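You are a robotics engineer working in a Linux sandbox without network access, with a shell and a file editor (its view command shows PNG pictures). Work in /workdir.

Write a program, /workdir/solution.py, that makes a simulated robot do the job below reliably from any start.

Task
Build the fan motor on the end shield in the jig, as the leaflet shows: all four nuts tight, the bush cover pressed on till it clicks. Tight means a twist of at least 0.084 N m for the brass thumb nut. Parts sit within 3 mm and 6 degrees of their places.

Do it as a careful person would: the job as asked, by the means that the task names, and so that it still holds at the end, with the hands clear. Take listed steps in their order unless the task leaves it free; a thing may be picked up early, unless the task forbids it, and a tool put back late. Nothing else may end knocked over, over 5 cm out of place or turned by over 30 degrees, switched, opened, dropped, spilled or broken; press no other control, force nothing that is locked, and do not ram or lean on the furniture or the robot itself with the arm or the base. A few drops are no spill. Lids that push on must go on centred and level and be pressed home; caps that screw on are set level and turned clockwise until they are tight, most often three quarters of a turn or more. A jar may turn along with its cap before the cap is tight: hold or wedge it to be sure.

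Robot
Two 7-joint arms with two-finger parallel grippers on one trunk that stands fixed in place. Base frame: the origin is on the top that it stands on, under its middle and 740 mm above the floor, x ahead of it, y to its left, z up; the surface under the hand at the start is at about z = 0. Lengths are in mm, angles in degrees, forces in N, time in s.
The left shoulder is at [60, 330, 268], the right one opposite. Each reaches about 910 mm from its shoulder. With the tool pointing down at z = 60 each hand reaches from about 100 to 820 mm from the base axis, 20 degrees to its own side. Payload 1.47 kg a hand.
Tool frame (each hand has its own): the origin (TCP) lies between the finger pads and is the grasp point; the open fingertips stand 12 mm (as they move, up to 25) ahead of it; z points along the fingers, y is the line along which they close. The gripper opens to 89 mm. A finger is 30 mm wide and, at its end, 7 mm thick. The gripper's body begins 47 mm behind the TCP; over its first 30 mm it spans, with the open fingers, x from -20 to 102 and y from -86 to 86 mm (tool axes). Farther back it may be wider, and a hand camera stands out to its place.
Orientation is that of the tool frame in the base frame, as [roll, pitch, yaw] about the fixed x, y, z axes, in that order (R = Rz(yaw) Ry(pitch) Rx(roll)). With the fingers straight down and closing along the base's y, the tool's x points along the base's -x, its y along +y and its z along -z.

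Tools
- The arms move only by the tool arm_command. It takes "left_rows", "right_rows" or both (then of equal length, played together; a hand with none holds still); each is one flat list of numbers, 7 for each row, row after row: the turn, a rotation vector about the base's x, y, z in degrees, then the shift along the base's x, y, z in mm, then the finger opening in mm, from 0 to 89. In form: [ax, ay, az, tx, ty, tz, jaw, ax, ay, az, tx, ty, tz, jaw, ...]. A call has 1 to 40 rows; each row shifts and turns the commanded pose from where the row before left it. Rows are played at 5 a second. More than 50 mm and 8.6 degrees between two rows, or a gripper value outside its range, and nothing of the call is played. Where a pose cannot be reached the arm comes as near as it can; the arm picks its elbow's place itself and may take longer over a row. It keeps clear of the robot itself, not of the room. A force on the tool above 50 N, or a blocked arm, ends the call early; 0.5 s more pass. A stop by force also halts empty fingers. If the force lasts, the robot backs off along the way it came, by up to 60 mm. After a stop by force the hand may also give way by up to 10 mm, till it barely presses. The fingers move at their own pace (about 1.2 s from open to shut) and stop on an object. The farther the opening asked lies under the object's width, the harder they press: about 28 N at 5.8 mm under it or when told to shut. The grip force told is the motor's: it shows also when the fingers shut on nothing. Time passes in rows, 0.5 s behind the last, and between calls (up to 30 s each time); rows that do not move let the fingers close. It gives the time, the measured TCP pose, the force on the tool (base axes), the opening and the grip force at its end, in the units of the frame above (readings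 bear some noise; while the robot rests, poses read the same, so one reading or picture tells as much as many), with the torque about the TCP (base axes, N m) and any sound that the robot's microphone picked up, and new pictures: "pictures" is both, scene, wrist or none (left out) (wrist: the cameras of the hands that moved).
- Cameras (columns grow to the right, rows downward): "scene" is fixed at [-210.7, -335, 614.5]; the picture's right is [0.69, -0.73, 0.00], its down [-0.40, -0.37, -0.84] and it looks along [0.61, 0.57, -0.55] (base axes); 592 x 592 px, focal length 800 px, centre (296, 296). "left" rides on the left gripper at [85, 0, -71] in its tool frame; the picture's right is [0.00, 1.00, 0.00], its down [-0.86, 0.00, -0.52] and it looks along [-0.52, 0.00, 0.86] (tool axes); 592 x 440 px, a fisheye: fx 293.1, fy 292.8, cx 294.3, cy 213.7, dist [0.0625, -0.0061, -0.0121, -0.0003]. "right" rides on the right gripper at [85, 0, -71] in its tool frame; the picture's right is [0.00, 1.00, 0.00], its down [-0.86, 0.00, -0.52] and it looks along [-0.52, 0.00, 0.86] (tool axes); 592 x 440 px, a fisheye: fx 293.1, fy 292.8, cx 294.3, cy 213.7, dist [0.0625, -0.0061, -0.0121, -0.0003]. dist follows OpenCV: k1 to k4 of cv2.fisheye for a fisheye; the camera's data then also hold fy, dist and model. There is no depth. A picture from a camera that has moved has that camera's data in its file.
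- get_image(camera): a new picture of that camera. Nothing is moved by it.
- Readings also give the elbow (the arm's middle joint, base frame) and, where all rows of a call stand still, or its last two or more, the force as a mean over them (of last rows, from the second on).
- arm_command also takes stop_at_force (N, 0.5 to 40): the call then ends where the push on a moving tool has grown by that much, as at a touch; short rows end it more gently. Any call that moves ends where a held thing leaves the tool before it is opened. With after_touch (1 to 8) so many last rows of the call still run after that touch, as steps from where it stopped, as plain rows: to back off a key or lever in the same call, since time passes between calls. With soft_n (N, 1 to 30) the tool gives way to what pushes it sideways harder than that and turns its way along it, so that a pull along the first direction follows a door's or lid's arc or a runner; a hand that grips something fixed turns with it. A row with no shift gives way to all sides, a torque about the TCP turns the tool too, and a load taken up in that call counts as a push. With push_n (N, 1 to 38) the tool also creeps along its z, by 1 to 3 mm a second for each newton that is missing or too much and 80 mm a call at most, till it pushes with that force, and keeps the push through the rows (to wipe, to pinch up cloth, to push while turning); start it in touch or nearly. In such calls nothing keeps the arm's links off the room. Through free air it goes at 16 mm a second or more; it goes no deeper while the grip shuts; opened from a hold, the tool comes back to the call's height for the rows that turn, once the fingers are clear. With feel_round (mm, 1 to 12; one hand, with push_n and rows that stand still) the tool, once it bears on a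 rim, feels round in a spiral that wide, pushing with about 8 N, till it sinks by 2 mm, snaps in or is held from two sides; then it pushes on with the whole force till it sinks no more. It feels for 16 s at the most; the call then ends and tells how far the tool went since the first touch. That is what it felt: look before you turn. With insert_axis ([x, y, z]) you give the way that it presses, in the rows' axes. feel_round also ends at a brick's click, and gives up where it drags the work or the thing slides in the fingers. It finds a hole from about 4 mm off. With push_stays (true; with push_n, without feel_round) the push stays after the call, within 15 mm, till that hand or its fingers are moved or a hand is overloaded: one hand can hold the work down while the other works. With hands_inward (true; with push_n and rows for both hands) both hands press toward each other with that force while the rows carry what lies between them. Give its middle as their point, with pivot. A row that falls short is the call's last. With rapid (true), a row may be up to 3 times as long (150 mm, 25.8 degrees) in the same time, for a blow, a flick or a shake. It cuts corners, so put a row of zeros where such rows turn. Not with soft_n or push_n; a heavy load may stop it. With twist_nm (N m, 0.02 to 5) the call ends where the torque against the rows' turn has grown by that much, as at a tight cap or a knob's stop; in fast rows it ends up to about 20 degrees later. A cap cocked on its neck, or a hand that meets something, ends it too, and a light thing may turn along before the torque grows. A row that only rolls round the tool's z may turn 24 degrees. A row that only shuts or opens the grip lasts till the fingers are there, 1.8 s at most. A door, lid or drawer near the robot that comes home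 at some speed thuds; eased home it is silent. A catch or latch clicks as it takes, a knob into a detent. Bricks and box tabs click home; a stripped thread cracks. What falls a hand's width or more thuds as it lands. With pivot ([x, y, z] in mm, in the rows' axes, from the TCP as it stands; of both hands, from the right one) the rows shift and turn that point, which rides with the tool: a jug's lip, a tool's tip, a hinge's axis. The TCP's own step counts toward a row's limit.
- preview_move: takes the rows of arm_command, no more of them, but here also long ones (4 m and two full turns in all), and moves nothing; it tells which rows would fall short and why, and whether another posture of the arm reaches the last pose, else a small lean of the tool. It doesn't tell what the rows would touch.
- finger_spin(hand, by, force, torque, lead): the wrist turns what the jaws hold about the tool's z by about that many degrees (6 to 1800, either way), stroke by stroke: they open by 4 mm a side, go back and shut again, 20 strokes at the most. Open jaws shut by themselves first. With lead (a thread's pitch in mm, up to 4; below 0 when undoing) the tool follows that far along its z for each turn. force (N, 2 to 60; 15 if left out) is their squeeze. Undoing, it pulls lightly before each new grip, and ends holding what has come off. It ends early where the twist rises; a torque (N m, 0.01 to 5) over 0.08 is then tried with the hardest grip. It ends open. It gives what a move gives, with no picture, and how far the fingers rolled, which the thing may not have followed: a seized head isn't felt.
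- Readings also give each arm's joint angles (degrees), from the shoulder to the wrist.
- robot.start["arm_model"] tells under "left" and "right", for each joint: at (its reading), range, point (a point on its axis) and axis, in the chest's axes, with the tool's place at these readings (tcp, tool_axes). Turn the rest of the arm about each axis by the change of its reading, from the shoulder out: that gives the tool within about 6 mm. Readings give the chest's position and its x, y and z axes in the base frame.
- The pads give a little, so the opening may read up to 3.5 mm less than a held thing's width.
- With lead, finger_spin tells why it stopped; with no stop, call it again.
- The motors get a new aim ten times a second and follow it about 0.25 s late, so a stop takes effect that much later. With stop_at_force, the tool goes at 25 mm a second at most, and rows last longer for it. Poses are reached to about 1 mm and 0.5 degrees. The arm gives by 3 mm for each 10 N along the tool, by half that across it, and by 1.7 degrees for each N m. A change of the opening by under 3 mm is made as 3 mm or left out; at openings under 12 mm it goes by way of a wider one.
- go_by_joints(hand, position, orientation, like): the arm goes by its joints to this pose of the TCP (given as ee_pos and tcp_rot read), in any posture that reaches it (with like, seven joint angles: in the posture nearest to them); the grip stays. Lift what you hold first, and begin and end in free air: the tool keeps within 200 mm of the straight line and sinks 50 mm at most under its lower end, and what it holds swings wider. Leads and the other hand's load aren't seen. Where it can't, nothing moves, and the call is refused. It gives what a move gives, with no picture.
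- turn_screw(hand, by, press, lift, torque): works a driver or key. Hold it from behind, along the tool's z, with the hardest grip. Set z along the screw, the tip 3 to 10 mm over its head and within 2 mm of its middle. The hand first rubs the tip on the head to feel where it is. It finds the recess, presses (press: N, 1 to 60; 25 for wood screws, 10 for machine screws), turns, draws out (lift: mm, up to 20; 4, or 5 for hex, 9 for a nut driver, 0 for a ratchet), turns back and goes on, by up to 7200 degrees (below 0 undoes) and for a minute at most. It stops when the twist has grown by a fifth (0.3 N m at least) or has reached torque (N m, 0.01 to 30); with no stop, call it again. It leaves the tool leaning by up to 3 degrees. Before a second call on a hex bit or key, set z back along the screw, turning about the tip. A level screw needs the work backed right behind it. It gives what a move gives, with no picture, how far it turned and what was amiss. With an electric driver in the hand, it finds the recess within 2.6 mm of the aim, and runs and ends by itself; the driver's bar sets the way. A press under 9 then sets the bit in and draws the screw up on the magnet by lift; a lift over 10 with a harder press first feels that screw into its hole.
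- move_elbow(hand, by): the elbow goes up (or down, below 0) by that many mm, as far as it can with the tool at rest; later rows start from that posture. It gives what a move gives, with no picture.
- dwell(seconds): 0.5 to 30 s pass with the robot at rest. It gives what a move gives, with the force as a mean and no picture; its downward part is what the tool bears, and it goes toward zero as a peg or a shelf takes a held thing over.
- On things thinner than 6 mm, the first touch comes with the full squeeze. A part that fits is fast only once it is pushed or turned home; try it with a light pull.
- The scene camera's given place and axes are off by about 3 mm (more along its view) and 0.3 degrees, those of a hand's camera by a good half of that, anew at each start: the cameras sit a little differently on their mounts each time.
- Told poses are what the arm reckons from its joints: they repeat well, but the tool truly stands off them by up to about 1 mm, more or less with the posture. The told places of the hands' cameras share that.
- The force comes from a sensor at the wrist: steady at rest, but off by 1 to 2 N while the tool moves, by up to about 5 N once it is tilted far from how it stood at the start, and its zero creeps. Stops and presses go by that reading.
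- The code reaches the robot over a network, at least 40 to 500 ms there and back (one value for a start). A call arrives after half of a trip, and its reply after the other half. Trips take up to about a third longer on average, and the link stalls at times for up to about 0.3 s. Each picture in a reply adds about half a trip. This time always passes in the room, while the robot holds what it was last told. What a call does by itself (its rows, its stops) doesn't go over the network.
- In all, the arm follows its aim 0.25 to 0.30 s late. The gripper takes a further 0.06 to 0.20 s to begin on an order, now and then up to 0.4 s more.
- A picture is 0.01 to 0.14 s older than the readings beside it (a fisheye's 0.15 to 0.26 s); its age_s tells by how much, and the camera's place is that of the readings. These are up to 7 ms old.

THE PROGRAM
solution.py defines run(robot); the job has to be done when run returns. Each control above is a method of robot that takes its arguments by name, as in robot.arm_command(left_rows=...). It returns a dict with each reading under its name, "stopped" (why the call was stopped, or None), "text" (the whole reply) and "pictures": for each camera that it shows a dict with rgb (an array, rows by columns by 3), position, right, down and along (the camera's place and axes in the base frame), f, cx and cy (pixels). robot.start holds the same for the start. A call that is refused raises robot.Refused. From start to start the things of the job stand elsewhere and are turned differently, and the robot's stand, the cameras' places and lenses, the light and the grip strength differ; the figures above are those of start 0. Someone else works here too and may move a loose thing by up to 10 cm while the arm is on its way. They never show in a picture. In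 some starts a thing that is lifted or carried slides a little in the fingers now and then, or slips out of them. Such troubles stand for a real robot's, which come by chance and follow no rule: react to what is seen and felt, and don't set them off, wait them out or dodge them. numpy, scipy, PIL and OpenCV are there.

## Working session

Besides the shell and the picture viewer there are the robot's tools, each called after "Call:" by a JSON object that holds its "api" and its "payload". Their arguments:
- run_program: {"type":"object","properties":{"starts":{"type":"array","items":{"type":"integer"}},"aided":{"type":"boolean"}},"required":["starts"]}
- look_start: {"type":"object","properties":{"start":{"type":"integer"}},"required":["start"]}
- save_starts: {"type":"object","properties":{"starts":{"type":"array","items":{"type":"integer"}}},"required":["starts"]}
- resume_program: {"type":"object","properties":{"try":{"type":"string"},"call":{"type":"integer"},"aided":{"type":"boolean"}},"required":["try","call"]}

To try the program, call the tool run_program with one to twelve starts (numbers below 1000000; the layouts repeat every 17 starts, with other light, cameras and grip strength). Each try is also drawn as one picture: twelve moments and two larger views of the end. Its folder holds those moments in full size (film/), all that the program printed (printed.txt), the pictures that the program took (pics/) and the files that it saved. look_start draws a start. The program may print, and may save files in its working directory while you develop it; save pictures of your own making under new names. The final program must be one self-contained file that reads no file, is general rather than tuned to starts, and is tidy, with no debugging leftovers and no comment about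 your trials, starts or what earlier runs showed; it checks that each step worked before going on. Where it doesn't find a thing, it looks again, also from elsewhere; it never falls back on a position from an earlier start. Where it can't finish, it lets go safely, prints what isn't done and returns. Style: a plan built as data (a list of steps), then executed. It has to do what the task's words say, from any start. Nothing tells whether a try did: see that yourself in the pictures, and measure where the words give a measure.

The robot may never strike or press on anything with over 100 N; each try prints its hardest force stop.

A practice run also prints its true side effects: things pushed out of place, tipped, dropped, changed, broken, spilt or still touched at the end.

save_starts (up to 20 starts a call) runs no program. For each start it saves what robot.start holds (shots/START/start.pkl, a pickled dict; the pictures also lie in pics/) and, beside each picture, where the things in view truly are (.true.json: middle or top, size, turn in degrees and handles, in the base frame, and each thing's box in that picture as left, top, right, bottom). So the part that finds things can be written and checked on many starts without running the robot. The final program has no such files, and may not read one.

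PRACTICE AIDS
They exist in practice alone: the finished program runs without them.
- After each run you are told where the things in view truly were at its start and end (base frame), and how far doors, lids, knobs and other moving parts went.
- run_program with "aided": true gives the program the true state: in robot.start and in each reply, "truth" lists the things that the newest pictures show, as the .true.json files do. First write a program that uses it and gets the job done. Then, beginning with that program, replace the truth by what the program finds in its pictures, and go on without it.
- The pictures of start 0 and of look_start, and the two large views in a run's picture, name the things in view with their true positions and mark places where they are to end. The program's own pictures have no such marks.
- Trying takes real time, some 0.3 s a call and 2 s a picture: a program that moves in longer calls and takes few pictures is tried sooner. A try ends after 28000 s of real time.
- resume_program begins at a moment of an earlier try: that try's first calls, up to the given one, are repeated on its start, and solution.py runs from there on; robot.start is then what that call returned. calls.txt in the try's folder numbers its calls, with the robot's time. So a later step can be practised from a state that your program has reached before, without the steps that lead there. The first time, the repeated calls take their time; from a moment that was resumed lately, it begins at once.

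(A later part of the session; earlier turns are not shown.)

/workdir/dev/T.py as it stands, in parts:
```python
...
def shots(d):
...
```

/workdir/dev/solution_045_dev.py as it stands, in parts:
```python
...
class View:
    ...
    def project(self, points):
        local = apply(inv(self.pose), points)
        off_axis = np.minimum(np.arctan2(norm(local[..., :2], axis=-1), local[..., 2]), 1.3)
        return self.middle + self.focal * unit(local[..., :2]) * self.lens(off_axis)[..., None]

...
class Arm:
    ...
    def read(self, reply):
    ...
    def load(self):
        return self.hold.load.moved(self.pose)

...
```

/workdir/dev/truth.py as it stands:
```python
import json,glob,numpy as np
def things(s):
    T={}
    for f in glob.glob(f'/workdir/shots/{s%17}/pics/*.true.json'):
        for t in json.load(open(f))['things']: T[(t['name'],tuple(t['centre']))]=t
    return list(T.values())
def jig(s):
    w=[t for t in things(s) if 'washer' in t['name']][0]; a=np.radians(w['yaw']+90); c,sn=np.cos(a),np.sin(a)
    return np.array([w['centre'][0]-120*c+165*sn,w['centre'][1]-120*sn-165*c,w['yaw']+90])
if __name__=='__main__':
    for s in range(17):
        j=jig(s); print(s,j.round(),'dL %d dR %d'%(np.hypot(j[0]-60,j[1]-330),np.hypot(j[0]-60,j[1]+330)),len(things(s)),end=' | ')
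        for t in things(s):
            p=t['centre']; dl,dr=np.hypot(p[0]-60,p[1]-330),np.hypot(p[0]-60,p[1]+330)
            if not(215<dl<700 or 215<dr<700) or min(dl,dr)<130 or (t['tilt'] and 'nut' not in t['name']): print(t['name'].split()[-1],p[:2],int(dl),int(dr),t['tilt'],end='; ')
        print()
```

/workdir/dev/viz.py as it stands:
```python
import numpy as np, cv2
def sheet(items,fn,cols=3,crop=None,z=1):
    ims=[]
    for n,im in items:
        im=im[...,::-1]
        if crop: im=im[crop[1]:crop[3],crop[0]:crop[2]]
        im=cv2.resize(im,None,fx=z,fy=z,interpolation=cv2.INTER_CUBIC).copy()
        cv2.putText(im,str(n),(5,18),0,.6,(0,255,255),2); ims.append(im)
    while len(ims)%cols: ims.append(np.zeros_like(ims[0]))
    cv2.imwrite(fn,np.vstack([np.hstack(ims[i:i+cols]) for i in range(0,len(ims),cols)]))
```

```bash
cd /workdir/dev; cat T.py | sed -n 56,110p; grep -n "INSPECT" ../runs/045_start706/log.txt | cut -c1-200; ls ../runs/045_start706/pics | tr '\n' ' ' | cut -c1-1500
```

```text
def leaflet_true(s):
    j=TR.jig(s); l=LEAF[s%17]; return frame((*j[:2],0),(0,0,j[2]))@frame((*l[:2],0),(0,0,l[2]))
def tthings(ts): return [Thing(NAMES[t['name']].shape,true_pose(t),NAMES[t['name']]) for t in ts if t['name'] in NAMES]

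import hashlib
PARTS={p.name:p for p in NAMES.values()}
def meta(d):
    out=[]
    with open(d+'/meta.pkl','rb') as f:
        while True:
            try: out.append(pickle.load(f))
            except EOFError: return out
def shots(d):
    ims={}
    for f in glob.glob(d+'/pics/*.png'):
        im=np.ascontiguousarray(cv2.imread(f)[...,::-1]); ims[hashlib.md5(im.tobytes()).hexdigest()]=im
    out=[]
    for m in meta(d):
        if m['kind']=='shot' and m['md5'] in ims:
            m['cam']['rgb']=ims[m['md5']]; m['view']=View(m['cam'],m['tool'],m['w'],m['mount']); out.append(m)
    return out
def bench_of(st):
    b=Bench((),st['room_jig'],st['leaflet'],[s.part for s in PLAN]); b.motor=Body(b.motor.shape,st['jig'])
    for s in PLAN[:st['step']]: b.build(s)
    b.loose=[Thing(PARTS[n].shape,p,PARTS[n],k) for n,p,k in st['loose']]; return b
54: INSPECT capacitor@[438.9  60.5  15.5] ax[0.0, 0.0, 1.0] yaw110 -> capacitor@[439.4  60.5  15.5] ax[0.0, 0.0, 1.0] yaw111 score 0.77 
96: INSPECT capacitor@[408.9  31.8   7.5] ax[-0.25, 0.97, 0.0] yaw105 -> capacitor@[410.4  26.1   7.5] ax[0.26, -0.97, 0.0] yaw-75 score 0.72 
99: INSPECT capacitor@[410.4  26.1   7.5] ax[0.26, -0.97, 0.0] yaw-75 -> capacitor@[409.8  25.9   7.5] ax[0.26, -0.96, 0.0] yaw-75 score 0.70 
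136: INSPECT capacitor@[408.5  34.1   7.5] ax[-0.28, 0.96, 0.0] yaw106 -> capacitor@[408.1  33.1   7.5] ax[-0.26, 0.97, 0.0] yaw105 score 0.61 
174: INSPECT capacitor@[407.8  35.6   7.5] ax[-0.27, 0.96, 0.0] yaw106 -> capacitor@[409.   30.7   7.5] ax[0.27, -0.96, 0.0] yaw-74 score 0.66 
177: INSPECT capacitor@[409.   30.7   7.5] ax[0.27, -0.96, 0.0] yaw-74 -> capacitor@[408.5  29.8   7.5] ax[0.27, -0.96, 0.0] yaw-74 score 0.71 
218: INSPECT capacitor@[406.8  32.2   7.5] ax[0.27, -0.96, 0.0] yaw-75 -> capacitor@[407.3  30.5   7.5] ax[0.28, -0.96, 0.0] yaw-74 score 0.70 
261: INSPECT capacitor@[406.6  33.2   7.5] ax[0.27, -0.96, 0.0] yaw-74 -> capacitor@[407.5  32.4   7.5] ax[0.3, -0.95, 0.0] yaw-73 score 0.67 
265: INSPECT capacitor@[407.5  32.4   7.5] ax[0.3, -0.95, 0.0] yaw-73 -> capacitor@[407.7  33.    7.5] ax[0.28, -0.96, 0.0] yaw-73 score 0.75 
307: INSPECT capacitor@[405.9  35.4   7.5] ax[0.28, -0.96, 0.0] yaw-74 -> capacitor@[406.7  34.8   7.5] ax[0.29, -0.96, 0.0] yaw-73 score 0.72 
310: INSPECT capacitor@[406.7  34.8   7.5] ax[0.29, -0.96, 0.0] yaw-73 -> capacitor@[407.3  35.4   7.5] ax[0.29, -0.96, 0.0] yaw-73 score 0.72 
351: INSPECT capacitor@[404.6  38.1   7.5] ax[0.31, -0.95, 0.0] yaw-72 -> capacitor@[405.5  36.9   7.5] ax[0.32, -0.95, 0.0] yaw-71 score 0.71 
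393: INSPECT capacitor@[404.3  39.4   7.5] ax[0.33, -0.95, 0.0] yaw-71 -> capacitor@[404.9  38.4   7.5] ax[0.35, -0.94, 0.0] yaw-70 score 0.70 
000_left.json 000_left.png 000_right.json 000_right.png 000_scene.json 000_scene.png 008_left.json 008_left.png 010_left.json 010_left.png 013_right.json 013_right.png 015_right.json 015_right.png 031_left.json 031_left.png 038_left.json 038_left.png 043_left.json 043_left.png 047_left.json 047_left.png 057_right.json 057_right.png 065_right.json 065_right.png 069_right.json 069_right.png 074_right.json 074_right.png 087_left.json 087_left.png 105_left.json 105_left.png 112_left.json 112_left.png 118_left.json 118_left.png 125_left.json 125_left.png 136_right.json 136_right.png 150_left.json 150_left.png 155_left.json 155_left.png 169_left.json 169_left.png 174_left.json 174_left.png 180_left.json 180_left.png 190_right.json 190_right.png 201_left.json 201_left.png 216_left.json 216_left.png 223_left.json 223_left.png 229_left.json 229_left.png 240_right.json 240_right.png 253_left.json 253_left.png 257_left.json 257_left.png 270_left.json 270_left.png 276_left.json 276_left.png 281_left.json 281_left.png 287_left.json 287_left.png 298_right.json 298_right.png 308_left.json 308_left.png 322_left.json 322_left.png 328_left.json 328_left.png 333_left.json 333_left.png 338_left.json 338_left.png 348_right.json 348_right.png 361_left.json 361_left.png 367_left.json 367_left.png 382_left.json 382_left.png 388_left.json 388_left.png 394_left.json 394_left.png 400_left.json 400_left.png 411_right.json 411_right.png 423_left.json 423_left.png 429_left.json 429_left.png 441_left.json 
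```

```bash
cd /workdir/dev; cat > t50.py <<'E'
exec(open('/workdir/dev/T.py').read())
S=[m for m in shots('/workdir/runs/045_start706') if m['tool'][2,3]<100]
items=[]
for m in S[:8]:
    v=m['view']; u=v.project(np.array([408,33,7.])); k=3
    im=cv2.warpAffine(m['cam']['rgb'],np.array([[k,0,160-k*u[0]],[0,k,160-k*u[1]]]),(320,320),flags=cv2.INTER_CUBIC)
    items.append((str(m['n']),im))
sheet(items,'/workdir/dev/a.png',4)
E
python3 t50.py
```

```text
(no output)
```

View /workdir/dev/a.png

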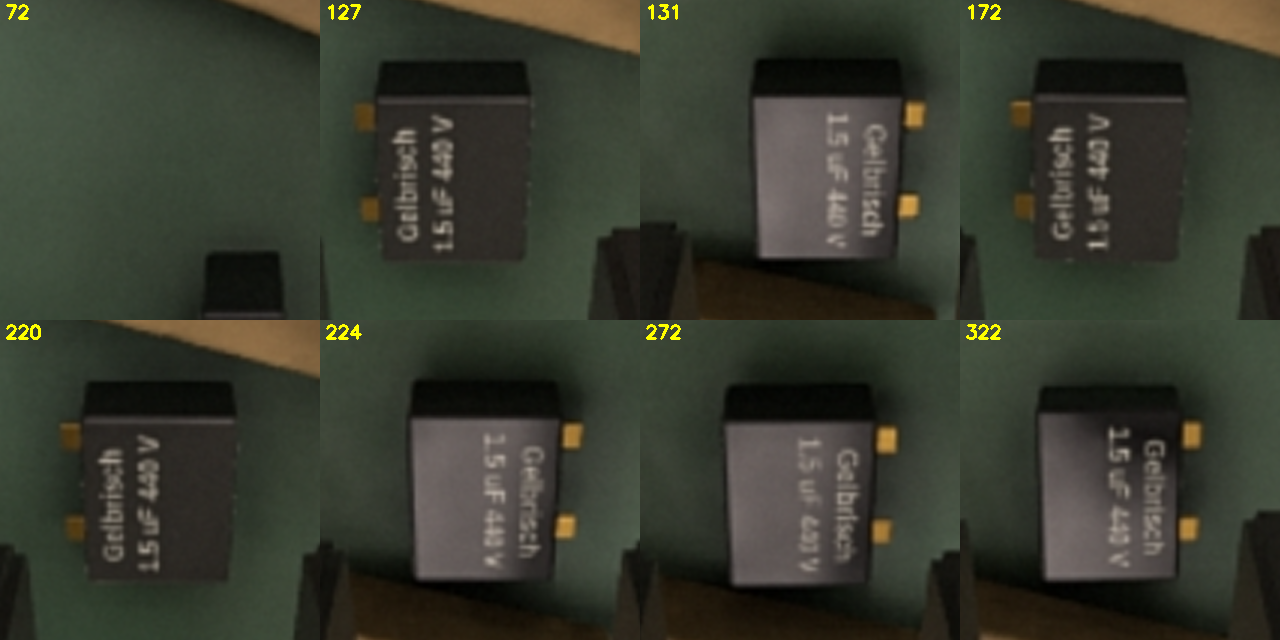

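```bash
cd /workdir/dev; cat > t51.py <<'E'
import sys; exec(open('/workdir/dev/T.py').read())
run=sys.argv[1]; starts=list(map(int,sys.argv[2:]))
def near(s):
    out=[]; J=TR.jig(s)[:2]
    for n,f in sorted((int(os.path.basename(f).split('_')[0]),f) for f in glob.glob(f'/workdir/runs/{run}_start{s}/pics/*.png') if 'scene' not in f):
        c=json.load(open(f[:-3]+'json')); p=np.array(c['position']); R=np.array([c['right'],c['down'],c['along']])
        tcp=p+R.T@np.array([0,36.3,104.9])
        if n<90 or np.hypot(*(tcp[:2]-J))>62 or tcp[2]<120: continue
        out.append((n,f,c,p,R))
    return out
def crop(s,e,z,half=34):
    n,f,c,p,R=e; q=R@(np.array([*TR.jig(s)[:2],z])-p); th=np.arctan2(np.hypot(*q[:2]),q[2]); td=th*(1+.0625*th**2-.0061*th**4-.0121*th**6)
    u=np.array([c['cx'],c['cy']])+c['f']*td*q[:2]/np.hypot(*q[:2]); h=half*c['f']/np.linalg.norm(q); k=85/h
    im=cv2.warpAffine(cv2.imread(f)[...,::-1].copy(),np.array([[k,0,85-k*u[0]],[0,k,85-k*u[1]]]),(170,170),flags=cv2.INTER_CUBIC)
    return f'{s}:{n}',(255*(im/255.)**.7).astype(np.uint8)
items=[]
for s in starts:
    es=near(s); print(s,len(es),[e[0] for e in es])
    items+=[crop(s,es[i],z) for i,z in ((3,33),(4,33),(6,75),(7,78),(-3,89),(-2,92),(-1,98))]
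sheet(items[:42],'/workdir/dev/a.png',7)
if items[42:]: sheet(items[42:],'/workdir/dev/b.png',7)
E
python3 t51.py 045 704 705 707 708 709 710 711 712 713 714 715
```

```text
Traceback (most recent call last):
  File "/workdir/dev/t51.py", line 18, in <module>
    es=near(s); print(s,len(es),[e[0] for e in es])
  File "/workdir/dev/t51.py", line 6, in near
    c=json.load(open(f[:-3]+'json')); p=np.array(c['position']); R=np.array([c['right'],c['down'],c['along']])
      ^^^^
NameError: name 'json' is not defined. Did you forget to import 'json'?
```

View /workdir/dev/a.png

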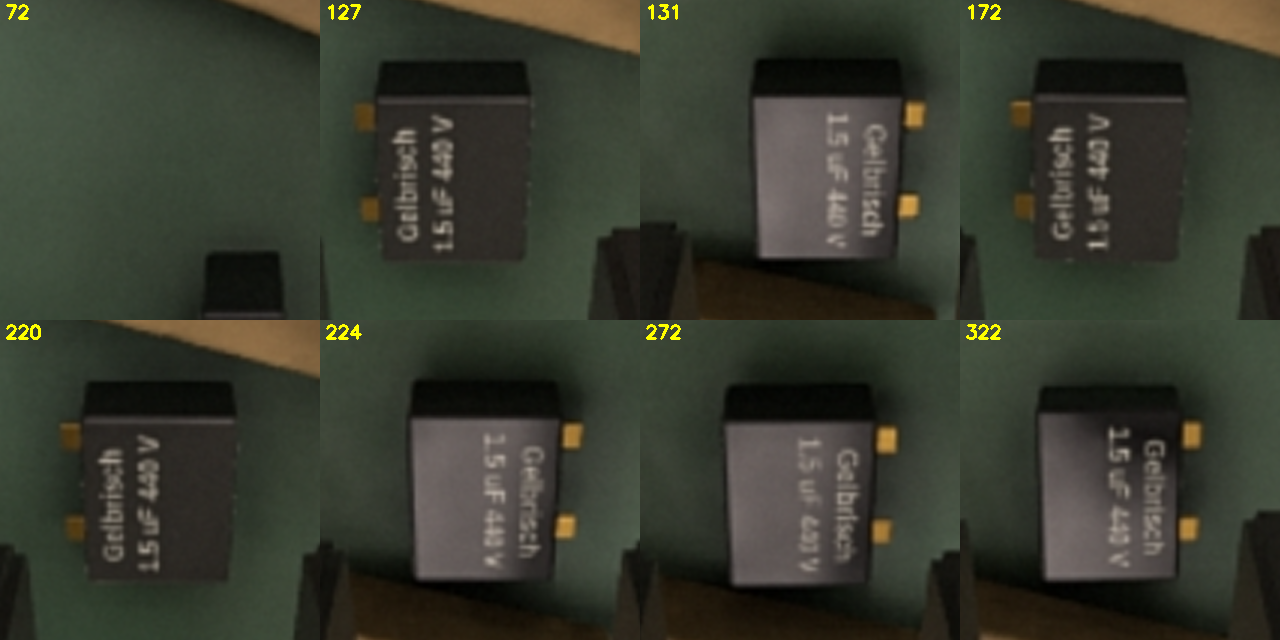

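View /workdir/dev/b.png

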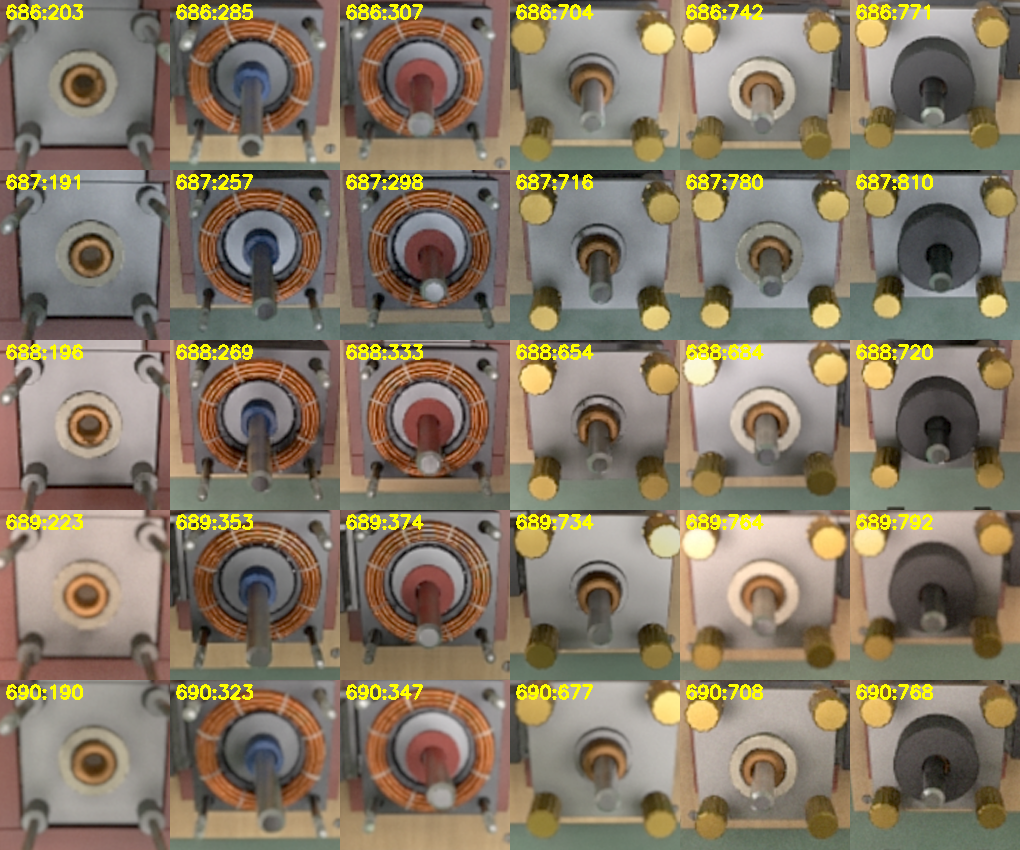

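```bash
cd /workdir/dev; rm a.png b.png; sed -i '1s/import sys;/import sys, json;/' t51.py; python3 t51.py 045 704 705 707 708 709 710 711 712 713 714 715
```

```text
704 16 [100, 124, 158, 184, 205, 228, 249, 291, 379, 445, 547, 656, 691, 723, 788, 816]
705 17 [101, 126, 162, 189, 214, 243, 269, 332, 387, 457, 518, 586, 624, 702, 734, 766, 804]
707 17 [96, 128, 164, 192, 289, 331, 360, 383, 406, 569, 652, 715, 802, 832, 866, 917, 974]
708 16 [97, 128, 170, 200, 223, 250, 278, 328, 418, 503, 562, 683, 713, 752, 826, 863]
709 16 [98, 123, 161, 206, 229, 258, 280, 308, 376, 465, 553, 623, 668, 704, 729, 809]
710 20 [103, 131, 176, 206, 232, 253, 277, 310, 325, 340, 354, 386, 477, 537, 709, 765, 822, 864, 895, 923]
711 16 [102, 137, 174, 202, 228, 252, 277, 301, 360, 425, 497, 614, 647, 687, 716, 749]
712 16 [101, 150, 184, 235, 262, 291, 319, 343, 444, 510, 573, 667, 702, 741, 768, 799]
713 16 [100, 147, 179, 215, 242, 295, 325, 365, 417, 499, 590, 662, 694, 730, 758, 787]
714 16 [99, 124, 165, 195, 235, 265, 289, 314, 389, 498, 558, 622, 656, 691, 750, 783]
715 16 [203, 240, 280, 319, 372, 406, 429, 456, 529, 609, 666, 739, 765, 806, 835, 867]
```

View /workdir/dev/a.png

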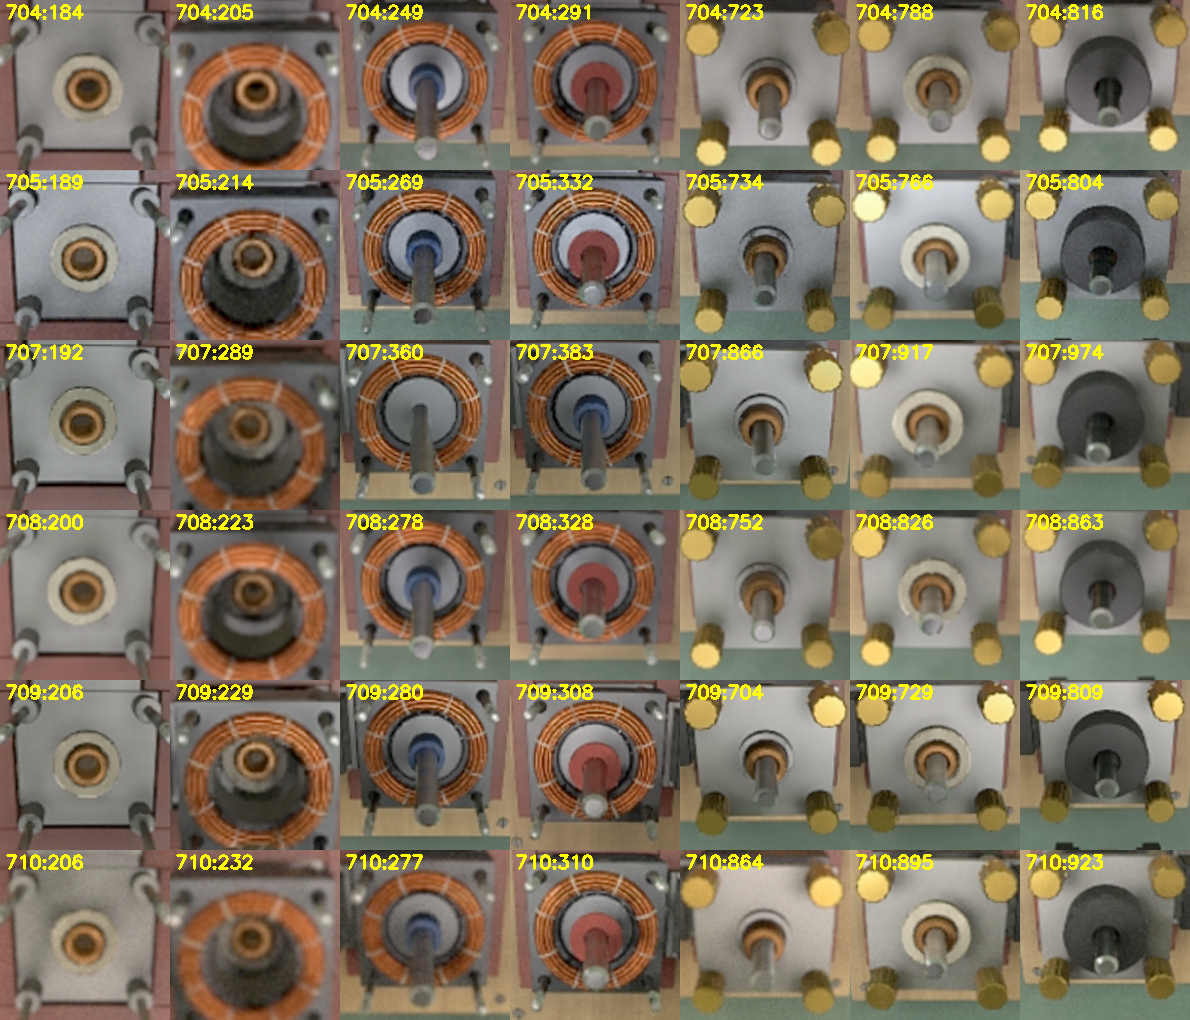

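View /workdir/dev/b.png

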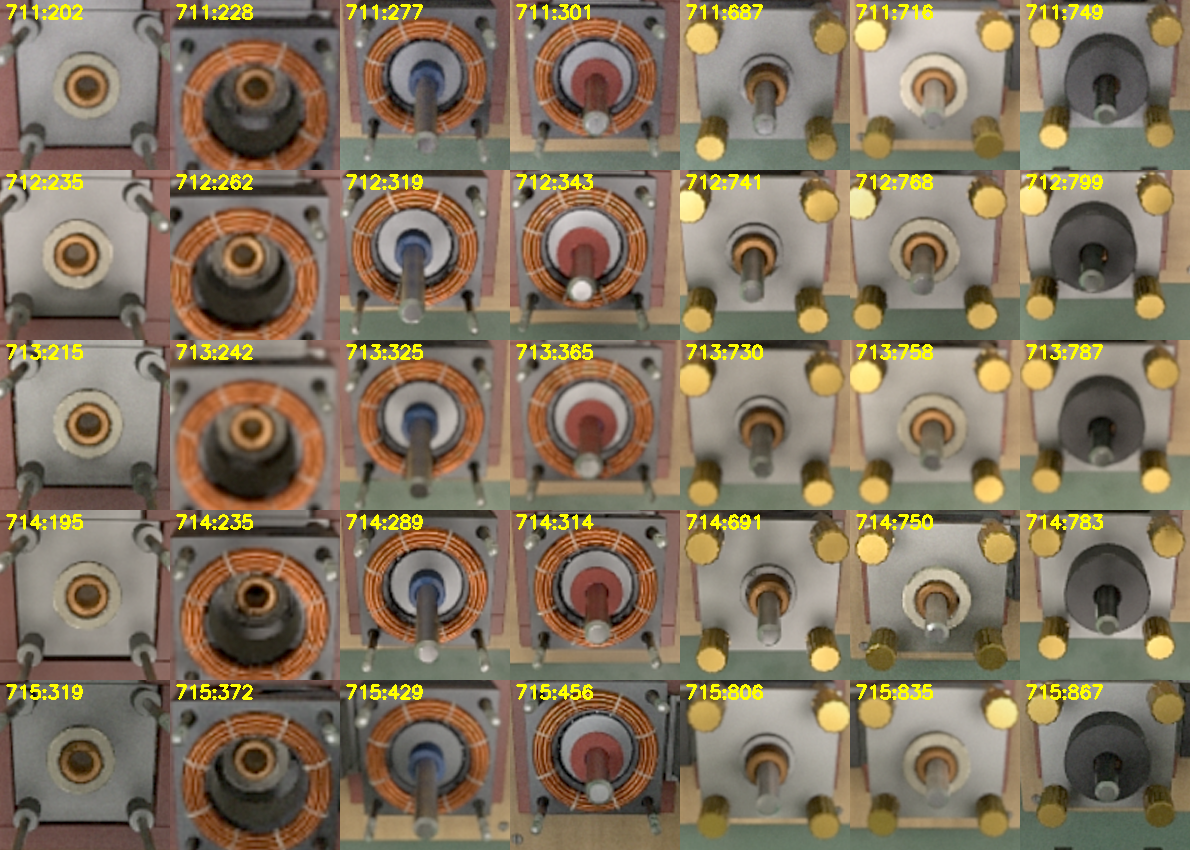

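```bash
cd /workdir; grep -v "go_by_joints" runs/045_start710/log.txt | awk '/STEP 7/{p=1} /STEP 8/{p=0} p' | cut -c1-230 | head -120
```

```text
STEP 7 front shield call 246 t 484 real 826
  . 252 491s r 1r j70 [ 190.7 -554.   340.1] F [-0.1  0.1  0.2] w 69.6 0.0 e-1/-6
  . 257 500s r 1r j70 [227.9 180.5 130.2] F [-0.3  0.   0.4] w 69.6 0.1 e2/-3
  . 258 502s r 2r j70 [228.3 180.9  80. ] F [-0.1  0.2  0.4] w 69.6 0.0 e2/-4
  . 259 503s r 2r j70 picture=wrist [228.1 180.5  80. ] F [-0.3  0.1  0.3] w 69.6 0.1 e2/-5
 INSPECT front shield@[227.8 180.9  12.5] ax[0.0, 0.0, 1.0] yaw66 -> front shield@[228.3 181.3  12.5] ax[0.0, 0.0, 1.0] yaw66 score 0.87 
 TAKE r use front shield@[228.3 181.3  12.5] ax[0.0, 0.0, 1.0] yaw66 [ 72. 538.  34.  -6.  -0.] > [ 61. 393.  98.  29.   0.]
  . 261 511s r 12r j70 stop_at=5 [228.  180.5  33.9] F [-0.4  0.   0.5] w 69.6 0.1 e2/-6
  . 262 513s r 1r j0 [227.8 180.8  34.2] F [-0.2  0.2  0.6] w 58.0 27.8 e2/-6
  . 263 515s r 3r j0 [227.8 180.7  34.2] F [-0.3 -0.2  1.4] w 58.0 27.6 e2/-6
  . 264 517s r 6r j0 [227.3 181.   80.2] F [-0.4  0.1 -0.3] w 58.0 27.3 e3/-6
  . 266 519s r 2r j0 [227.  180.4 129.8] F [-0.4  0.  -0.5] w 58.0 28.0 e4/-6
  . 269 523s r 2r j0 picture=wrist [251.1 -25.6 179.4] F [-0.4 -0.1 -0.2] w 58.0 27.5 e-1/-1
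   fit front shield share 0.28 [0.1 0.1 3.5] turn 0.0
 LOAD shift [0. 0. 0.] lean 0.0 front shield@[251.  -24.9 157.7] ax[0.01, -0.0, 1.0] yaw0 
   fit 31 share 0.72 [-0.6  0.2  0. ] turn 0.4
   TIP [0.2 0.  0. ]
  . 270 525s r 1r j0 [250.1  13.6 179.5] F [-0.2  0.2 -0.2] w 58.0 27.5 e2/2
  . 271 527s r 7r j0 stop_at=4 [250.4  13.  148.1] F [-0.1  0.  -0.2] w 58.0 27.0 e2/2
  . 272 530s r 36r j0 stop_at=4 [249.6  13.6 143.1] F [-0.2 -0.2  0.7] w 58.0 27.1 e2/2 TOUCH
  . 273 547s r 3r j0 push_n=8 feel_ro=2.5 [250.5  15.  143.2] F [-0.6 -0.3  8.7] w 58.0 27.8 e4/3 the right tool went since the first touch: [-0.6, 0.2, -0.1]
  . 274 549s r 33r j0 stop_at=4 [249.8  14.8 143.3] F [-0.2  0.   0.6] w 58.0 27.2 e4/3 TOUCH
  . 275 566s r 3r j0 push_n=8 feel_ro=3.5 [250.5  13.9 143.2] F [-0.8  0.2  7. ] w 58.0 27.8 e5/4 the right tool went since the first touch: [0.5, -1.7, 0.0]
  . 276 568s r 33r j0 stop_at=4 [250.2  13.9 143.1] F [-0.2  0.2  0.8] w 58.0 27.7 e5/4 TOUCH
  . 277 585s r 3r j0 push_n=8 feel_ro=4 [250.6  12.6 142.9] F [-0.7  0.6  6.7] w 58.0 27.6 e6/4 the right tool went since the first touch: [-0.4, -1.4, 0.0]
  . 278 587s r 32r j0 stop_at=4 [251.   14.4 143.1] F [-0.4 -0.2  0.9] w 58.0 27.5 e6/4 TOUCH
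 INSERTED False height 44.9 off [ 1.5  1.5 44.9]
  . 279 588s r 5r j0 [251.   14.  179.8] F [-0.1  0.  -0.5] w 58.0 27.7 e6/6
  . 281 590s r 1r j0 [250.1 -26.5 179.2] F [-0.6 -0.3 -0.2] w 58.0 27.6 e4/7
  . 282 591s r 2r j0 picture=wrist [249.8 -25.7 179.3] F [-0.2 -0.1 -0.2] w 58.0 27.6 e5/8
   fit front shield share 0.29 [-0.1  0.1  3.6] turn 0.0
 LOAD shift [0. 0. 0.] lean 0.0 front shield@[249.8 -25.  157.6] ax[-0.0, 0.0, 1.0] yaw0 
   fit 31 share 0.76 [-0.4  0.5  0. ] turn 0.0
   TIP [0. 0. 0.]
  . 283 593s r 1r j0 [249.2  13.7 179.4] F [ 0.   0.1 -0.3] w 58.0 27.3 e7/7
  . 284 595s r 7r j0 stop_at=4 [249.4  13.4 148.2] F [-0.3  0.1 -0.1] w 58.0 27.2 e7/5
  . 285 598s r 36r j0 stop_at=4 [249.6  13.9 143.1] F [-0.2 -0.2  0.7] w 58.0 27.3 e7/6 TOUCH
  . 286 615s r 3r j0 push_n=8 feel_ro=2.5 [249.8  15.6 143.1] F [-0.1 -0.4  9. ] w 58.0 27.6 e9/6 the right tool went since the first touch: [-0.4, 0.2, -0.1]
  . 287 617s r 33r j0 stop_at=4 [249.6  15.5 143.1] F [-0.3  0.1  0.8] w 58.0 27.5 e9/6 TOUCH
  . 288 634s r 3r j0 push_n=8 feel_ro=3.5 [251.1  14.8 143.3] F [-0.9  0.3  7.4] w 58.0 28.1 e10/6 the right tool went since the first touch: [1.4, -1.7, 0.1]
  . 289 636s r 33r j0 stop_at=4 [251.2  14.9 143.3] F [-0.5  0.   0.8] w 58.0 27.9 e10/7 TOUCH
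  . 290 653s r 3r j0 push_n=8 feel_ro=4 [250.9  14.8 143.3] F [-0.8  0.3  7.2] w 58.0 27.6 e11/7 the right tool went since the first touch: [-0.5, -0.9, 0.0]
  . 291 655s r 33r j0 stop_at=4 [251.2  14.4 143.3] F [-0.4 -0.1  0.9] w 58.0 27.2 e11/7 TOUCH
 INSERTED False height 45.1 off [ 1.9  0.9 45.1]
  . 292 657s r 5r j0 [251.6  13.8 179. ] F [-0.4 -0.3 -0.3] w 58.0 27.5 e10/10
  . 295 661s r 2r j0 picture=wrist [210.6  13.7 178.9] F [-0.3 -0.3 -0.3] w 58.0 27.2 e3/3
   fit front shield share 0.31 [0.2 0.2 3.8] turn 0.0
 LOAD shift [0. 0. 0.] lean 0.0 front shield@[211.3  13.7 157.2] ax[-0.0, 0.0, 1.0] yaw-90 
   fit 31 share 0.70 [ 0.3 -0.3 -0. ] turn 0.0
   TIP [0.4 0.1 0. ]
  . 296 663s r 1r j0 [250.2  14.4 178.7] F [-0.2  0.1 -0.1] w 58.0 27.5 e0/-0
  . 297 666s r 7r j0 stop_at=4 [249.5  13.7 147.7] F [-0.5 -0.1 -0.1] w 58.0 27.3 e0/0
  . 298 668s r 36r j0 stop_at=4 [249.4  14.  143. ] F [-0.1 -0.3  0.6] w 58.0 27.5 e1/1 TOUCH
  . 299 685s r 3r j0 push_n=8 feel_ro=2.5 [249.3  15.9 143.1] F [-0.1 -0.8  8.3] w 58.0 27.9 e3/2 the right tool went since the first touch: [-1.2, 0.0, 0.0]
  . 300 687s r 33r j0 stop_at=4 [248.8  16.1 143. ] F [-0.1 -0.1  0.5] w 58.0 27.4 e3/2 TOUCH
  . 301 704s r 3r j0 push_n=8 feel_ro=3.5 [249.7  15.9 143.1] F [-0.5  0.4  6.3] w 58.0 27.6 e4/3 the right tool went since the first touch: [0.8, -1.0, 0.0]
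  . 302 706s r 33r j0 stop_at=4 [249.3  15.8 143.2] F [-0.4 -0.3  0.9] w 58.0 27.9 e4/3 TOUCH
  . 303 723s r 3r j0 push_n=8 feel_ro=4 [250.5  16.3 142.9] F [-0.7 -0.5  8.8] w 58.0 28.0 e6/4 the right tool went since the first touch: [0.2, -0.3, -0.1]
  . 304 725s r 33r j0 stop_at=4 [249.9  15.8 143. ] F [-0.2 -0.1  0.8] w 58.0 27.8 e6/4 TOUCH
 INSERTED False height 44.8 off [ 1.1  1.8 44.8]
  . 305 727s r 5r j0 [249.5  15.1 180.3] F [-0.5  0.  -0.2] w 58.0 27.8 e6/6
  . 308 731s r 2r j0 picture=wrist [250.8 -25.6 179.4] F [-0.5  0.  -0.4] w 58.0 26.8 e0/-0
   fit front shield share 0.28 [-0.1 -0.1  3.5] turn 0.0
 LOAD shift [0. 0. 0.] lean 0.0 front shield@[250.8 -24.9 157.7] ax[0.0, -0.0, 1.0] yaw0 
   fit 31 share 0.71 [0.  0.3 0. ] turn 0.0
   TIP [0.  0.4 0. ]
  . 309 733s r 1r j0 [250.   14.5 179.2] F [-0.3 -0.1 -0.2] w 58.0 27.0 e2/2
  . 310 736s r 7r j0 stop_at=4 [249.2  14.2 148. ] F [ 0.   0.  -0.3] w 58.0 27.3 e2/2
  . 311 738s r 36r j0 stop_at=4 [249.6  14.6 143.1] F [-0.3 -0.2  0.5] w 58.0 27.8 e3/1 TOUCH
  . 312 755s r 3r j0 push_n=8 feel_ro=2.5 [249.8  16.2 143.1] F [-0.7 -0.2  8.4] w 58.0 27.7 e4/3 the right tool went since the first touch: [-0.7, 0.6, 0.0]
  . 313 757s r 33r j0 stop_at=4 [249.7  15.7 143.1] F [-0.4 -0.3  0.9] w 58.0 27.2 e4/3 TOUCH
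  . 314 774s r 3r j0 push_n=8 feel_ro=3.5 [250.1  15.  142.9] F [-0.7  0.4  6.5] w 58.0 27.4 e6/4 the right tool went since the first touch: [0.9, -1.9, 0.0]
  . 315 776s r 32r j0 stop_at=4 [250.9  14.3 142.9] F [-0.4  0.   0.9] w 58.0 26.9 e6/4 TOUCH
  . 316 794s r 3r j0 push_n=8 feel_ro=4 [250.6  14.8 142.9] F [-0.8  0.1  7. ] w 58.0 27.1 e7/4 the right tool went since the first touch: [-0.3, -0.8, 0.0]
  . 317 795s r 32r j0 stop_at=4 [250.6  14.5 143. ] F [-0.6  0.   0.6] w 58.0 27.2 e7/5 TOUCH
 INSERTED False height 44.8 off [ 1.1  1.  44.8]
  . 318 797s r 5r j0 [250.   14.1 180.1] F [-0.4 -0.3 -0.5] w 58.0 27.5 e7/7
 TROUBLE fit the front shield does not go down into its seat
  . 322 801s r 2r j0 [ 254.2 -129.2   64.1] F [-0.4 -0.2 -0.5] w 58.0 27.7 e1/2
  . 323 803s r 5r j0 stop_at=4 [ 253.7 -129.5   42.1] F [-0.4 -0.1 -0.5] w 58.0 27.2 e1/1
  . 324 806s r 16r j0 stop_at=2 [ 254.1 -128.9   34.2] F [-0.4 -0.3  0.6] w 58.0 27.3 e2/1 TOUCH
  . 325 808s r 1r j70 [ 254.1 -128.9   34.1] F [-0.3 -0.1  0.3] w 70.5 0.0 e2/1
  . 326 810s r 6r j70 [ 253.6 -129.6   79.1] F [-0.3 -0.2 -0.2] w 70.5 0.0 e2/3
STEP 7 front shield call 326 t 810 real 1627
  . 328 812s r 2r j70 picture=wrist [ 253.6 -129.6   79. ] F [-0.3 -0.1 -0.2] w 70.5 0.1 e2/3
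 INSPECT front shield@[ 254.5 -128.4   12.5] ax[0.0, 0.0, 1.0] yaw-44 -> front shield@[ 251.1 -132.3   12.5] ax[0.0, 0.0, 1.0] yaw-44 score 0.90 
 TAKE r use front shield@[ 251.1 -132.3   12.5] ax[0.0, 0.0, 1.0] yaw-44 [ 46. 275.  34.  -0.   0.] > [ 61. 393.  98.  29.   0.]
  . 330 818s r 1r j70 [ 250.9 -132.8   79.6] F [-0.1  0.   0.1] w 70.5 0.0 e2/2
  . 331 822s r 12r j70 stop_at=5 [ 250.8 -132.4   34.2] F [-0.2 -0.2  0.1] w 70.5 0.0 e2/2
  . 332 824s r 1r j0 [ 250.7 -132.5   34.2] F [-0.1  0.1  0.2] w 58.0 27.1 e2/2
  . 333 825s r 3r j0 [ 250.7 -132.5   34.2] F [-0.3  0.   0.3] w 58.0 27.9 e2/2
  . 334 827s r 6r j0 [ 250.9 -132.7   80.3] F [-0.5  0.  -0.4] w 58.0 27.4 e2/4
  . 338 832s r 2r j0 picture=wrist [249.  -25.  178.8] F [-0.3 -0.1 -0.5] w 58.0 27.6 e2/4
   fit front shield share 0.67 [0.1 0.4 0.2] turn 0.0
 LOAD shift [0. 0. 0.] lean 0.0 front shield@[249.  -24.5 157.1] ax[-0.0, 0.0, 1.0] yaw-0 
   fit 31 share 0.68 [-0.1 -0.1  0. ] turn 0.0
   TIP [0.  0.3 0. ]
  . 339 834s r 1r j0 [249.2  14.3 178.8] F [-0.5  0.  -0.5] w 58.0 27.1 e4/5
  . 340 836s r 7r j0 stop_at=4 [249.5  14.2 148. ] F [-0.5 -0.2 -0.4] w 58.0 27.4 e5/4
  . 341 844s r 36r j0 stop_at=4 [249.5  13.7  98.3] F [-0.2 -0.3  0.7] w 58.0 27.5 e5/1 TOUCH
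 INSERTED True height 0.1 off [0.  0.  0.1]
  . 342 846s r 1r j64 [249.5  13.7  98.3] F [-0.5 -0.2  0.1] w 64.4 0.0 e5/1
  . 343 849s r 9r j64 [249.2  13.6 170. ] F [-0.4 -0.2 -0.1] w 64.4 0.0 e5/5
```

```bash
cd /workdir; grep -B14 -A22 "TROUBLE fit the left arm was stopped" runs/045_start704/log.txt | cut -c1-260; echo; echo ======708; grep -v "go_by_joints" runs/045_start708/log.txt | awk '/STEP 13/{p=1} /STEP 14/{p=0} p' | cut -c1-230 | sed -n '10,80p'
```

```text
 OPEN_END 0.81 true None
  . 557 1270s l 6r j25 [ 293.  -143.6   67.6] F [ 1.   0.3 -0.4] w 24.8 0.1 e0/1
  . 561 1275s l go_by_joints [ 292.7 -144.3   67.6] F [ 1.   0.4 -0.4] w 24.8 0.1 e1/1
  . 562 1276s l 2r j25 picture=wrist [ 292.7 -144.3   67.6] F [ 0.9  0.5 -0.5] w 24.8 0.0 e1/1
 INSPECT nut@[ 284.5 -151.     6.3] ax[-0.78, -0.63, 0.0] yaw129 -> nut@[ 285.  -150.6    6.3] ax[-0.8, -0.6, 0.0] yaw127 score 0.64 
 TAKE l SHIFT nut@[ 285.  -150.6    6.3] ax[-0.8, -0.6, 0.0] yaw127 [-64. 529.  27. -79.  -0.] > [ -66.  521.   27. -120.    0.]
  . 565 1279s l 1r j25 [ 293.8 -144.5   67.6] F [ 1.   0.6 -0.3] w 24.8 0.0 e1/2
  . 566 1282s l 11r j25 stop_at=5 [ 293.8 -144.2   27.3] F [ 0.8  0.3 -0.1] w 24.8 0.0 e1/2
  . 567 1283s l 1r j0 [ 293.8 -144.1   27.2] F [ 0.8  0.4 -0.2] w 12.5 27.8 e1/2
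  . 568 1284s l 3r j0 [ 293.8 -144.1   27.2] F [ 0.8  0.3 -0.3] w 12.5 27.8 e1/2
  . 569 1286s l 6r j0 [ 293.7 -143.9   67.4] F [ 0.6  0.6 -0.6] w 12.5 0.1 e2/4
 TROUBLE fit the nut has slipped
STEP 11 nut call 569 t 1286 real 2109
  . 571 1287s l go_by_joints [ 293.8 -144.    67.6] F [ 0.8  0.5 -0.4] w 0.0 22.8 e2/4 stopped (left hand): the held thing left the tool; the commanded pose is now the measured one OFF [ 23.  -1.   0. 130.  -0.  51. -53.] [ 62.  24.   2. 114.  -1.  42. -78.]
 TROUBLE fit the left arm was stopped: stopped (left hand): the held thing left the tool; the commanded pose is now the measured one
STEP 11 nut call 571 t 1287 real 2110
  . 573 1289s l go_by_joints [465.5 162.9 158.3] F [ 0.8  0.5 -0.4] w 0.0 22.2 e-5/1
  . 574 1291s l go_by_joints [390.9 442.7 249.5] F [ 1.   0.5 -0.3] w 0.0 22.3 e0/-1
  . 575 1292s l go_by_joints [189.6 554.9 339.5] F [ 0.8  0.5 -0.4] w 0.0 22.6 e-1/7
  . 577 1294s r 1r j88 [ 243.8 -513.7  340.5] F [0.6 0.2 0.2] w 88.0 0.1 e-1/-6
  . 579 1296s r go_by_joints [ 354.2 -341.8  309.8] F [0.5 0.1 0.2] w 88.0 0.1 e0/1
  . 580 1298s r go_by_joints [ 312.9 -118.6  280.2] F [ 0.7 -0.1  0. ] w 88.0 0.0 e2/5
  . 581 1300s r 2r j88 [ 313.  -118.5  280.2] F [ 0.5 -0.1  0.3] w 88.0 0.1 e8/27
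  . 582 1301s r 2r j88 picture=wrist [ 313.  -118.5  280.2] F [0.5 0.  0.3] w 88.0 0.0 e8/27
  . 584 1303s r 2r j88 [ 312.5 -118.1  280.4] F [0.8 0.1 0.3] w 88.0 0.1 e2/7
  . 585 1305s r go_by_joints [ 354.1 -343.3  310. ] F [0.7 0.2 0.1] w 88.0 0.0 e0/0
  . 586 1306s r go_by_joints [ 243.6 -514.4  339.9] F [0.8 0.2 0.1] w 88.0 0.0 e-1/-6
  . 589 1308s l 1r j25 [190.2 554.8 339.5] F [ 0.7  0.4 -0.2] w 24.8 0.0 e-1/6
  . 591 1311s l go_by_joints [389.4 445.  250.5] F [ 0.7  0.5 -0.5] w 24.8 0.1 e-0/1
  . 592 1312s l go_by_joints [465.7 168.  160.8] F [ 0.8  0.4 -0.3] w 24.8 0.0 e2/-0
  . 593 1315s l go_by_joints [ 302.6 -137.    72.2] F [ 0.6  0.2 -0.3] w 24.8 0.1 e1/2
  . 594 1316s l 2r j25 picture=wrist [ 302.6 -137.    72.2] F [ 0.7  0.3 -0.3] w 24.8 0.0 e1/1
 INSPECT nut@[ 302.2 -137.4    8.5] ax[0.0, 0.0, 1.0] yaw-0 -> nut@[ 302.3 -137.9    8.5] ax[0.0, 0.0, 1.0] yaw-0 score 0.61 
 TAKE l use nut@[ 302.3 -137.9    8.5] ax[0.0, 0.0, 1.0] yaw-0 [-63. 527.  32.   3.   0.] > [-36. 323. 116.  36.   0.]
  . 596 1321s l 11r j25 stop_at=5 [ 302.8 -137.4   32.6] F [ 0.8  0.6 -0.4] w 24.8 0.2 e1/1
  . 597 1322s l 2r j25 picture=wrist [ 302.8 -137.4   32.8] F [ 0.8  0.5 -0.5] w 24.8 0.1 e1/2
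 OPEN_END 0.05 true None

======708
  . 683 1737s l 3r j25 [606.7 296.1  44.4] F [ 2.6 -1.6  2.4] w 24.5 1.6 e-1/-2
  . 684 1738s l 5r j25 [606.5 297.   61. ] F [1.2 0.2 1.8] w 24.8 2.6 e-1/-2 stopped in row 3 (left hand): the held thing left the tool; the commanded pose is now the measured one
  . 685 1740s l 4r j25 [607.1 296.9  80.9] F [1.5 0.2 1.9] w 24.8 3.0 e-1/-2
  . 687 1742s l 2r j25 [606.9 297.1 129.4] F [1.3 0.2 1.3] w 24.8 3.0 e-1/-2
  . 691 1748s l 2r j25 picture=wrist [312.7 202.7 169.7] F [1.3 0.1 1.8] w 24.8 2.3 e1/-4
   fit felt ring share 0.40 [ 0.   0.1 -0.6] turn 0.0
 LOAD shift [0. 0. 0.] lean -0.0 felt ring@[313.4 202.  148.3] ax[0.0, 0.0, 1.0] yaw-135 
   fit 46 share 0.69 [-0.2  0.3  0. ] turn 0.0
  . 692 1750s l 1r j25 [328.3 187.2 169.5] F [1.3 0.  1.9] w 24.8 2.5 e2/-5
  . 693 1752s l 9r j25 stop_at=4 [328.  187.6 126.3] F [1.3 0.1 2. ] w 24.8 2.2 e2/-5
  . 694 1754s l 11r j25 stop_at=4 [328.5 187.1 122.9] F [1.4 0.  2. ] w 24.8 2.7 e2/-5 TOUCH
  . 695 1756s l 6r j25 push_n=8 [328.7 187.  119.2] F [ 2.6 -0.1  3.4] w 25.2 3.2 e2/-5
  . 696 1757s l 6r j25 stop_at=4 [328.6 187.1 118.4] F [ 2.1 -0.1  2. ] w 25.2 2.9 e2/-5 TOUCH
  . 697 1759s l 6r j25 push_n=8 [329.2 186.8 116. ] F [2.  1.6 6.3] w 25.2 3.5 e2/-4
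  . 698 1761s l 4r j25 stop_at=4 [329.  187.  110.8] F [3.8 0.6 1.1] w 24.5 2.0 e2/-4 TOUCH
 INSERTED True height -2.6 off [ 1.3  0.7 -2.6]
  . 699 1762s l 1r j25 [328.9 187.1 111.3] F [2.4 0.1 0.5] w 24.5 2.4 e2/-5
  . 700 1763s l 1r j25 [329.1 187.1 111.3] F [-1.2 -0.4  2.5] w 24.5 2.1 e2/-4
  . 701 1765s l 1r j25 [328.7 187.3 112.5] F [ 1.2 -0.1  2. ] w 24.5 1.8 e2/-5
  . 702 1766s l 1r j25 [328.7 187.4 112.4] F [1.2 0.  1.9] w 24.5 1.6 e2/-5
  . 703 1767s l 1r j25 [328.7 187.4 112.4] F [1.2 0.1 1.9] w 24.5 1.1 e2/-5
  . 704 1768s l 1r j25 [328.9 188.1 113.7] F [1.5 0.  2. ] w 24.5 1.1 e2/-4
  . 705 1769s l 1r j25 [329.8 187.9 113.9] F [ 0.2 -0.2  2.7] w 24.5 2.4 e2/-4
  . 706 1770s l 1r j25 [329.9 187.9 114.8] F [1.4 0.  1.9] w 24.5 1.4 e2/-4
  . 707 1771s l 1r j32 [329.9 187.8 114.7] F [1.3 0.1 1.9] w 32.0 0.1 e2/-4
  . 708 1772s l 2r j32 [329.2 187.7 129. ] F [1.4 0.1 1.9] w 32.0 0.1 e2/-5
  . 709 1774s l 1r j19 [328.9 187.4 129.1] F [-0.8 -1.4  2.9] w 19.4 1.2 e2/-4
  . 710 1775s l 11r j19 stop_at=4 [329.1 186.9 129.2] F [ 0.7 -0.5  2.7] w 19.1 0.3 e2/-4 TOUCH
  . 711 1777s l 6r j19 push_n=10 [330.  186.3 127.9] F [-2.3 -1.8  9.8] w 20.2 2.1 e2/-5
  . 712 1779s l 1r j32 [329.4 186.3 128.1] F [1.2 0.1 1.9] w 32.4 0.0 e2/-5
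  . 713 1781s l 6r j32 [329.5 187.5 166.8] F [1.3 0.2 1.8] w 32.4 0.0 e2/-5
  . 715 1782s l 1r j32 [328.5 187.6 170.3] F [1.3 0.2 2. ] w 32.4 0.1 e2/-6
  . 716 1787s l 19r j32 stop_at=4 [328.2 187.1 113.1] F [1.4 0.2 1.9] w 32.4 0.2 e3/-5
  . 717 1789s l 1r j24 [328.  187.1 113.2] F [1.3 0.1 2.3] w 24.8 2.3 e3/-5
  . 718 1791s l 3r j24 [328.  187.1 113.2] F [1.3 0.1 2.4] w 24.8 1.8 e3/-5
  . 719 1792s l 6r j24 push_n=8 [328.3 187.1 111.4] F [1.2 0.2 2. ] w 24.8 1.5 e3/-5 stopped in row 3 (left hand): the held thing left the tool; the commanded pose is now the measured one
  . 720 1793s l 1r j24 [328.9 186.8 112.9] F [1.2 0.  2.1] w 24.8 1.5 e3/-6
  . 721 1794s l 1r j24 [328.8 186.8 112.7] F [1.3 0.  2.1] w 24.8 1.4 e3/-6
  . 722 1795s l 1r j24 [329.2 186.7 113.3] F [-1.  -1.   1.3] w 24.5 1.6 e3/-5
  . 723 1796s l 1r j24 [329.  186.7 114.2] F [ 0.3 -0.6  1.4] w 24.5 1.7 e3/-5
  . 724 1797s l 1r j24 [329.  186.7 114.2] F [ 0.8 -0.8  1.9] w 24.8 2.1 e3/-5
  . 725 1798s l 1r j24 [328.9 186.9 114.8] F [ 0.9 -0.1  2. ] w 24.8 1.7 e3/-5
  . 726 1799s l 1r j24 [329.3 186.7 114.9] F [-1.  -1.1  2.2] w 24.5 1.1 e3/-5
  . 727 1800s l 1r j24 [329.3 186.3 115.8] F [ 1.  -0.1  1.8] w 24.8 1.7 e3/-5
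  . 728 1801s l 1r j32 [329.4 186.3 115.8] F [1.4 0.1 2. ] w 32.4 0.1 e3/-5
  . 729 1803s l 2r j32 [329.2 186.5 129.1] F [1.3 0.1 2. ] w 32.4 0.1 e3/-5
  . 730 1804s l 1r j19 [329.3 186.5 128.9] F [1.1 0.1 1.9] w 18.4 0.1 e3/-6
  . 731 1807s l 11r j19 stop_at=4 [329.9 186.  120.2] F [0.8 0.4 3.3] w 18.7 0.2 e3/-6 TOUCH
  . 732 1809s l 7r j19 [329.7 186.6 169.7] F [1.3 0.  1.9] w 18.4 0.1 e3/-7
```

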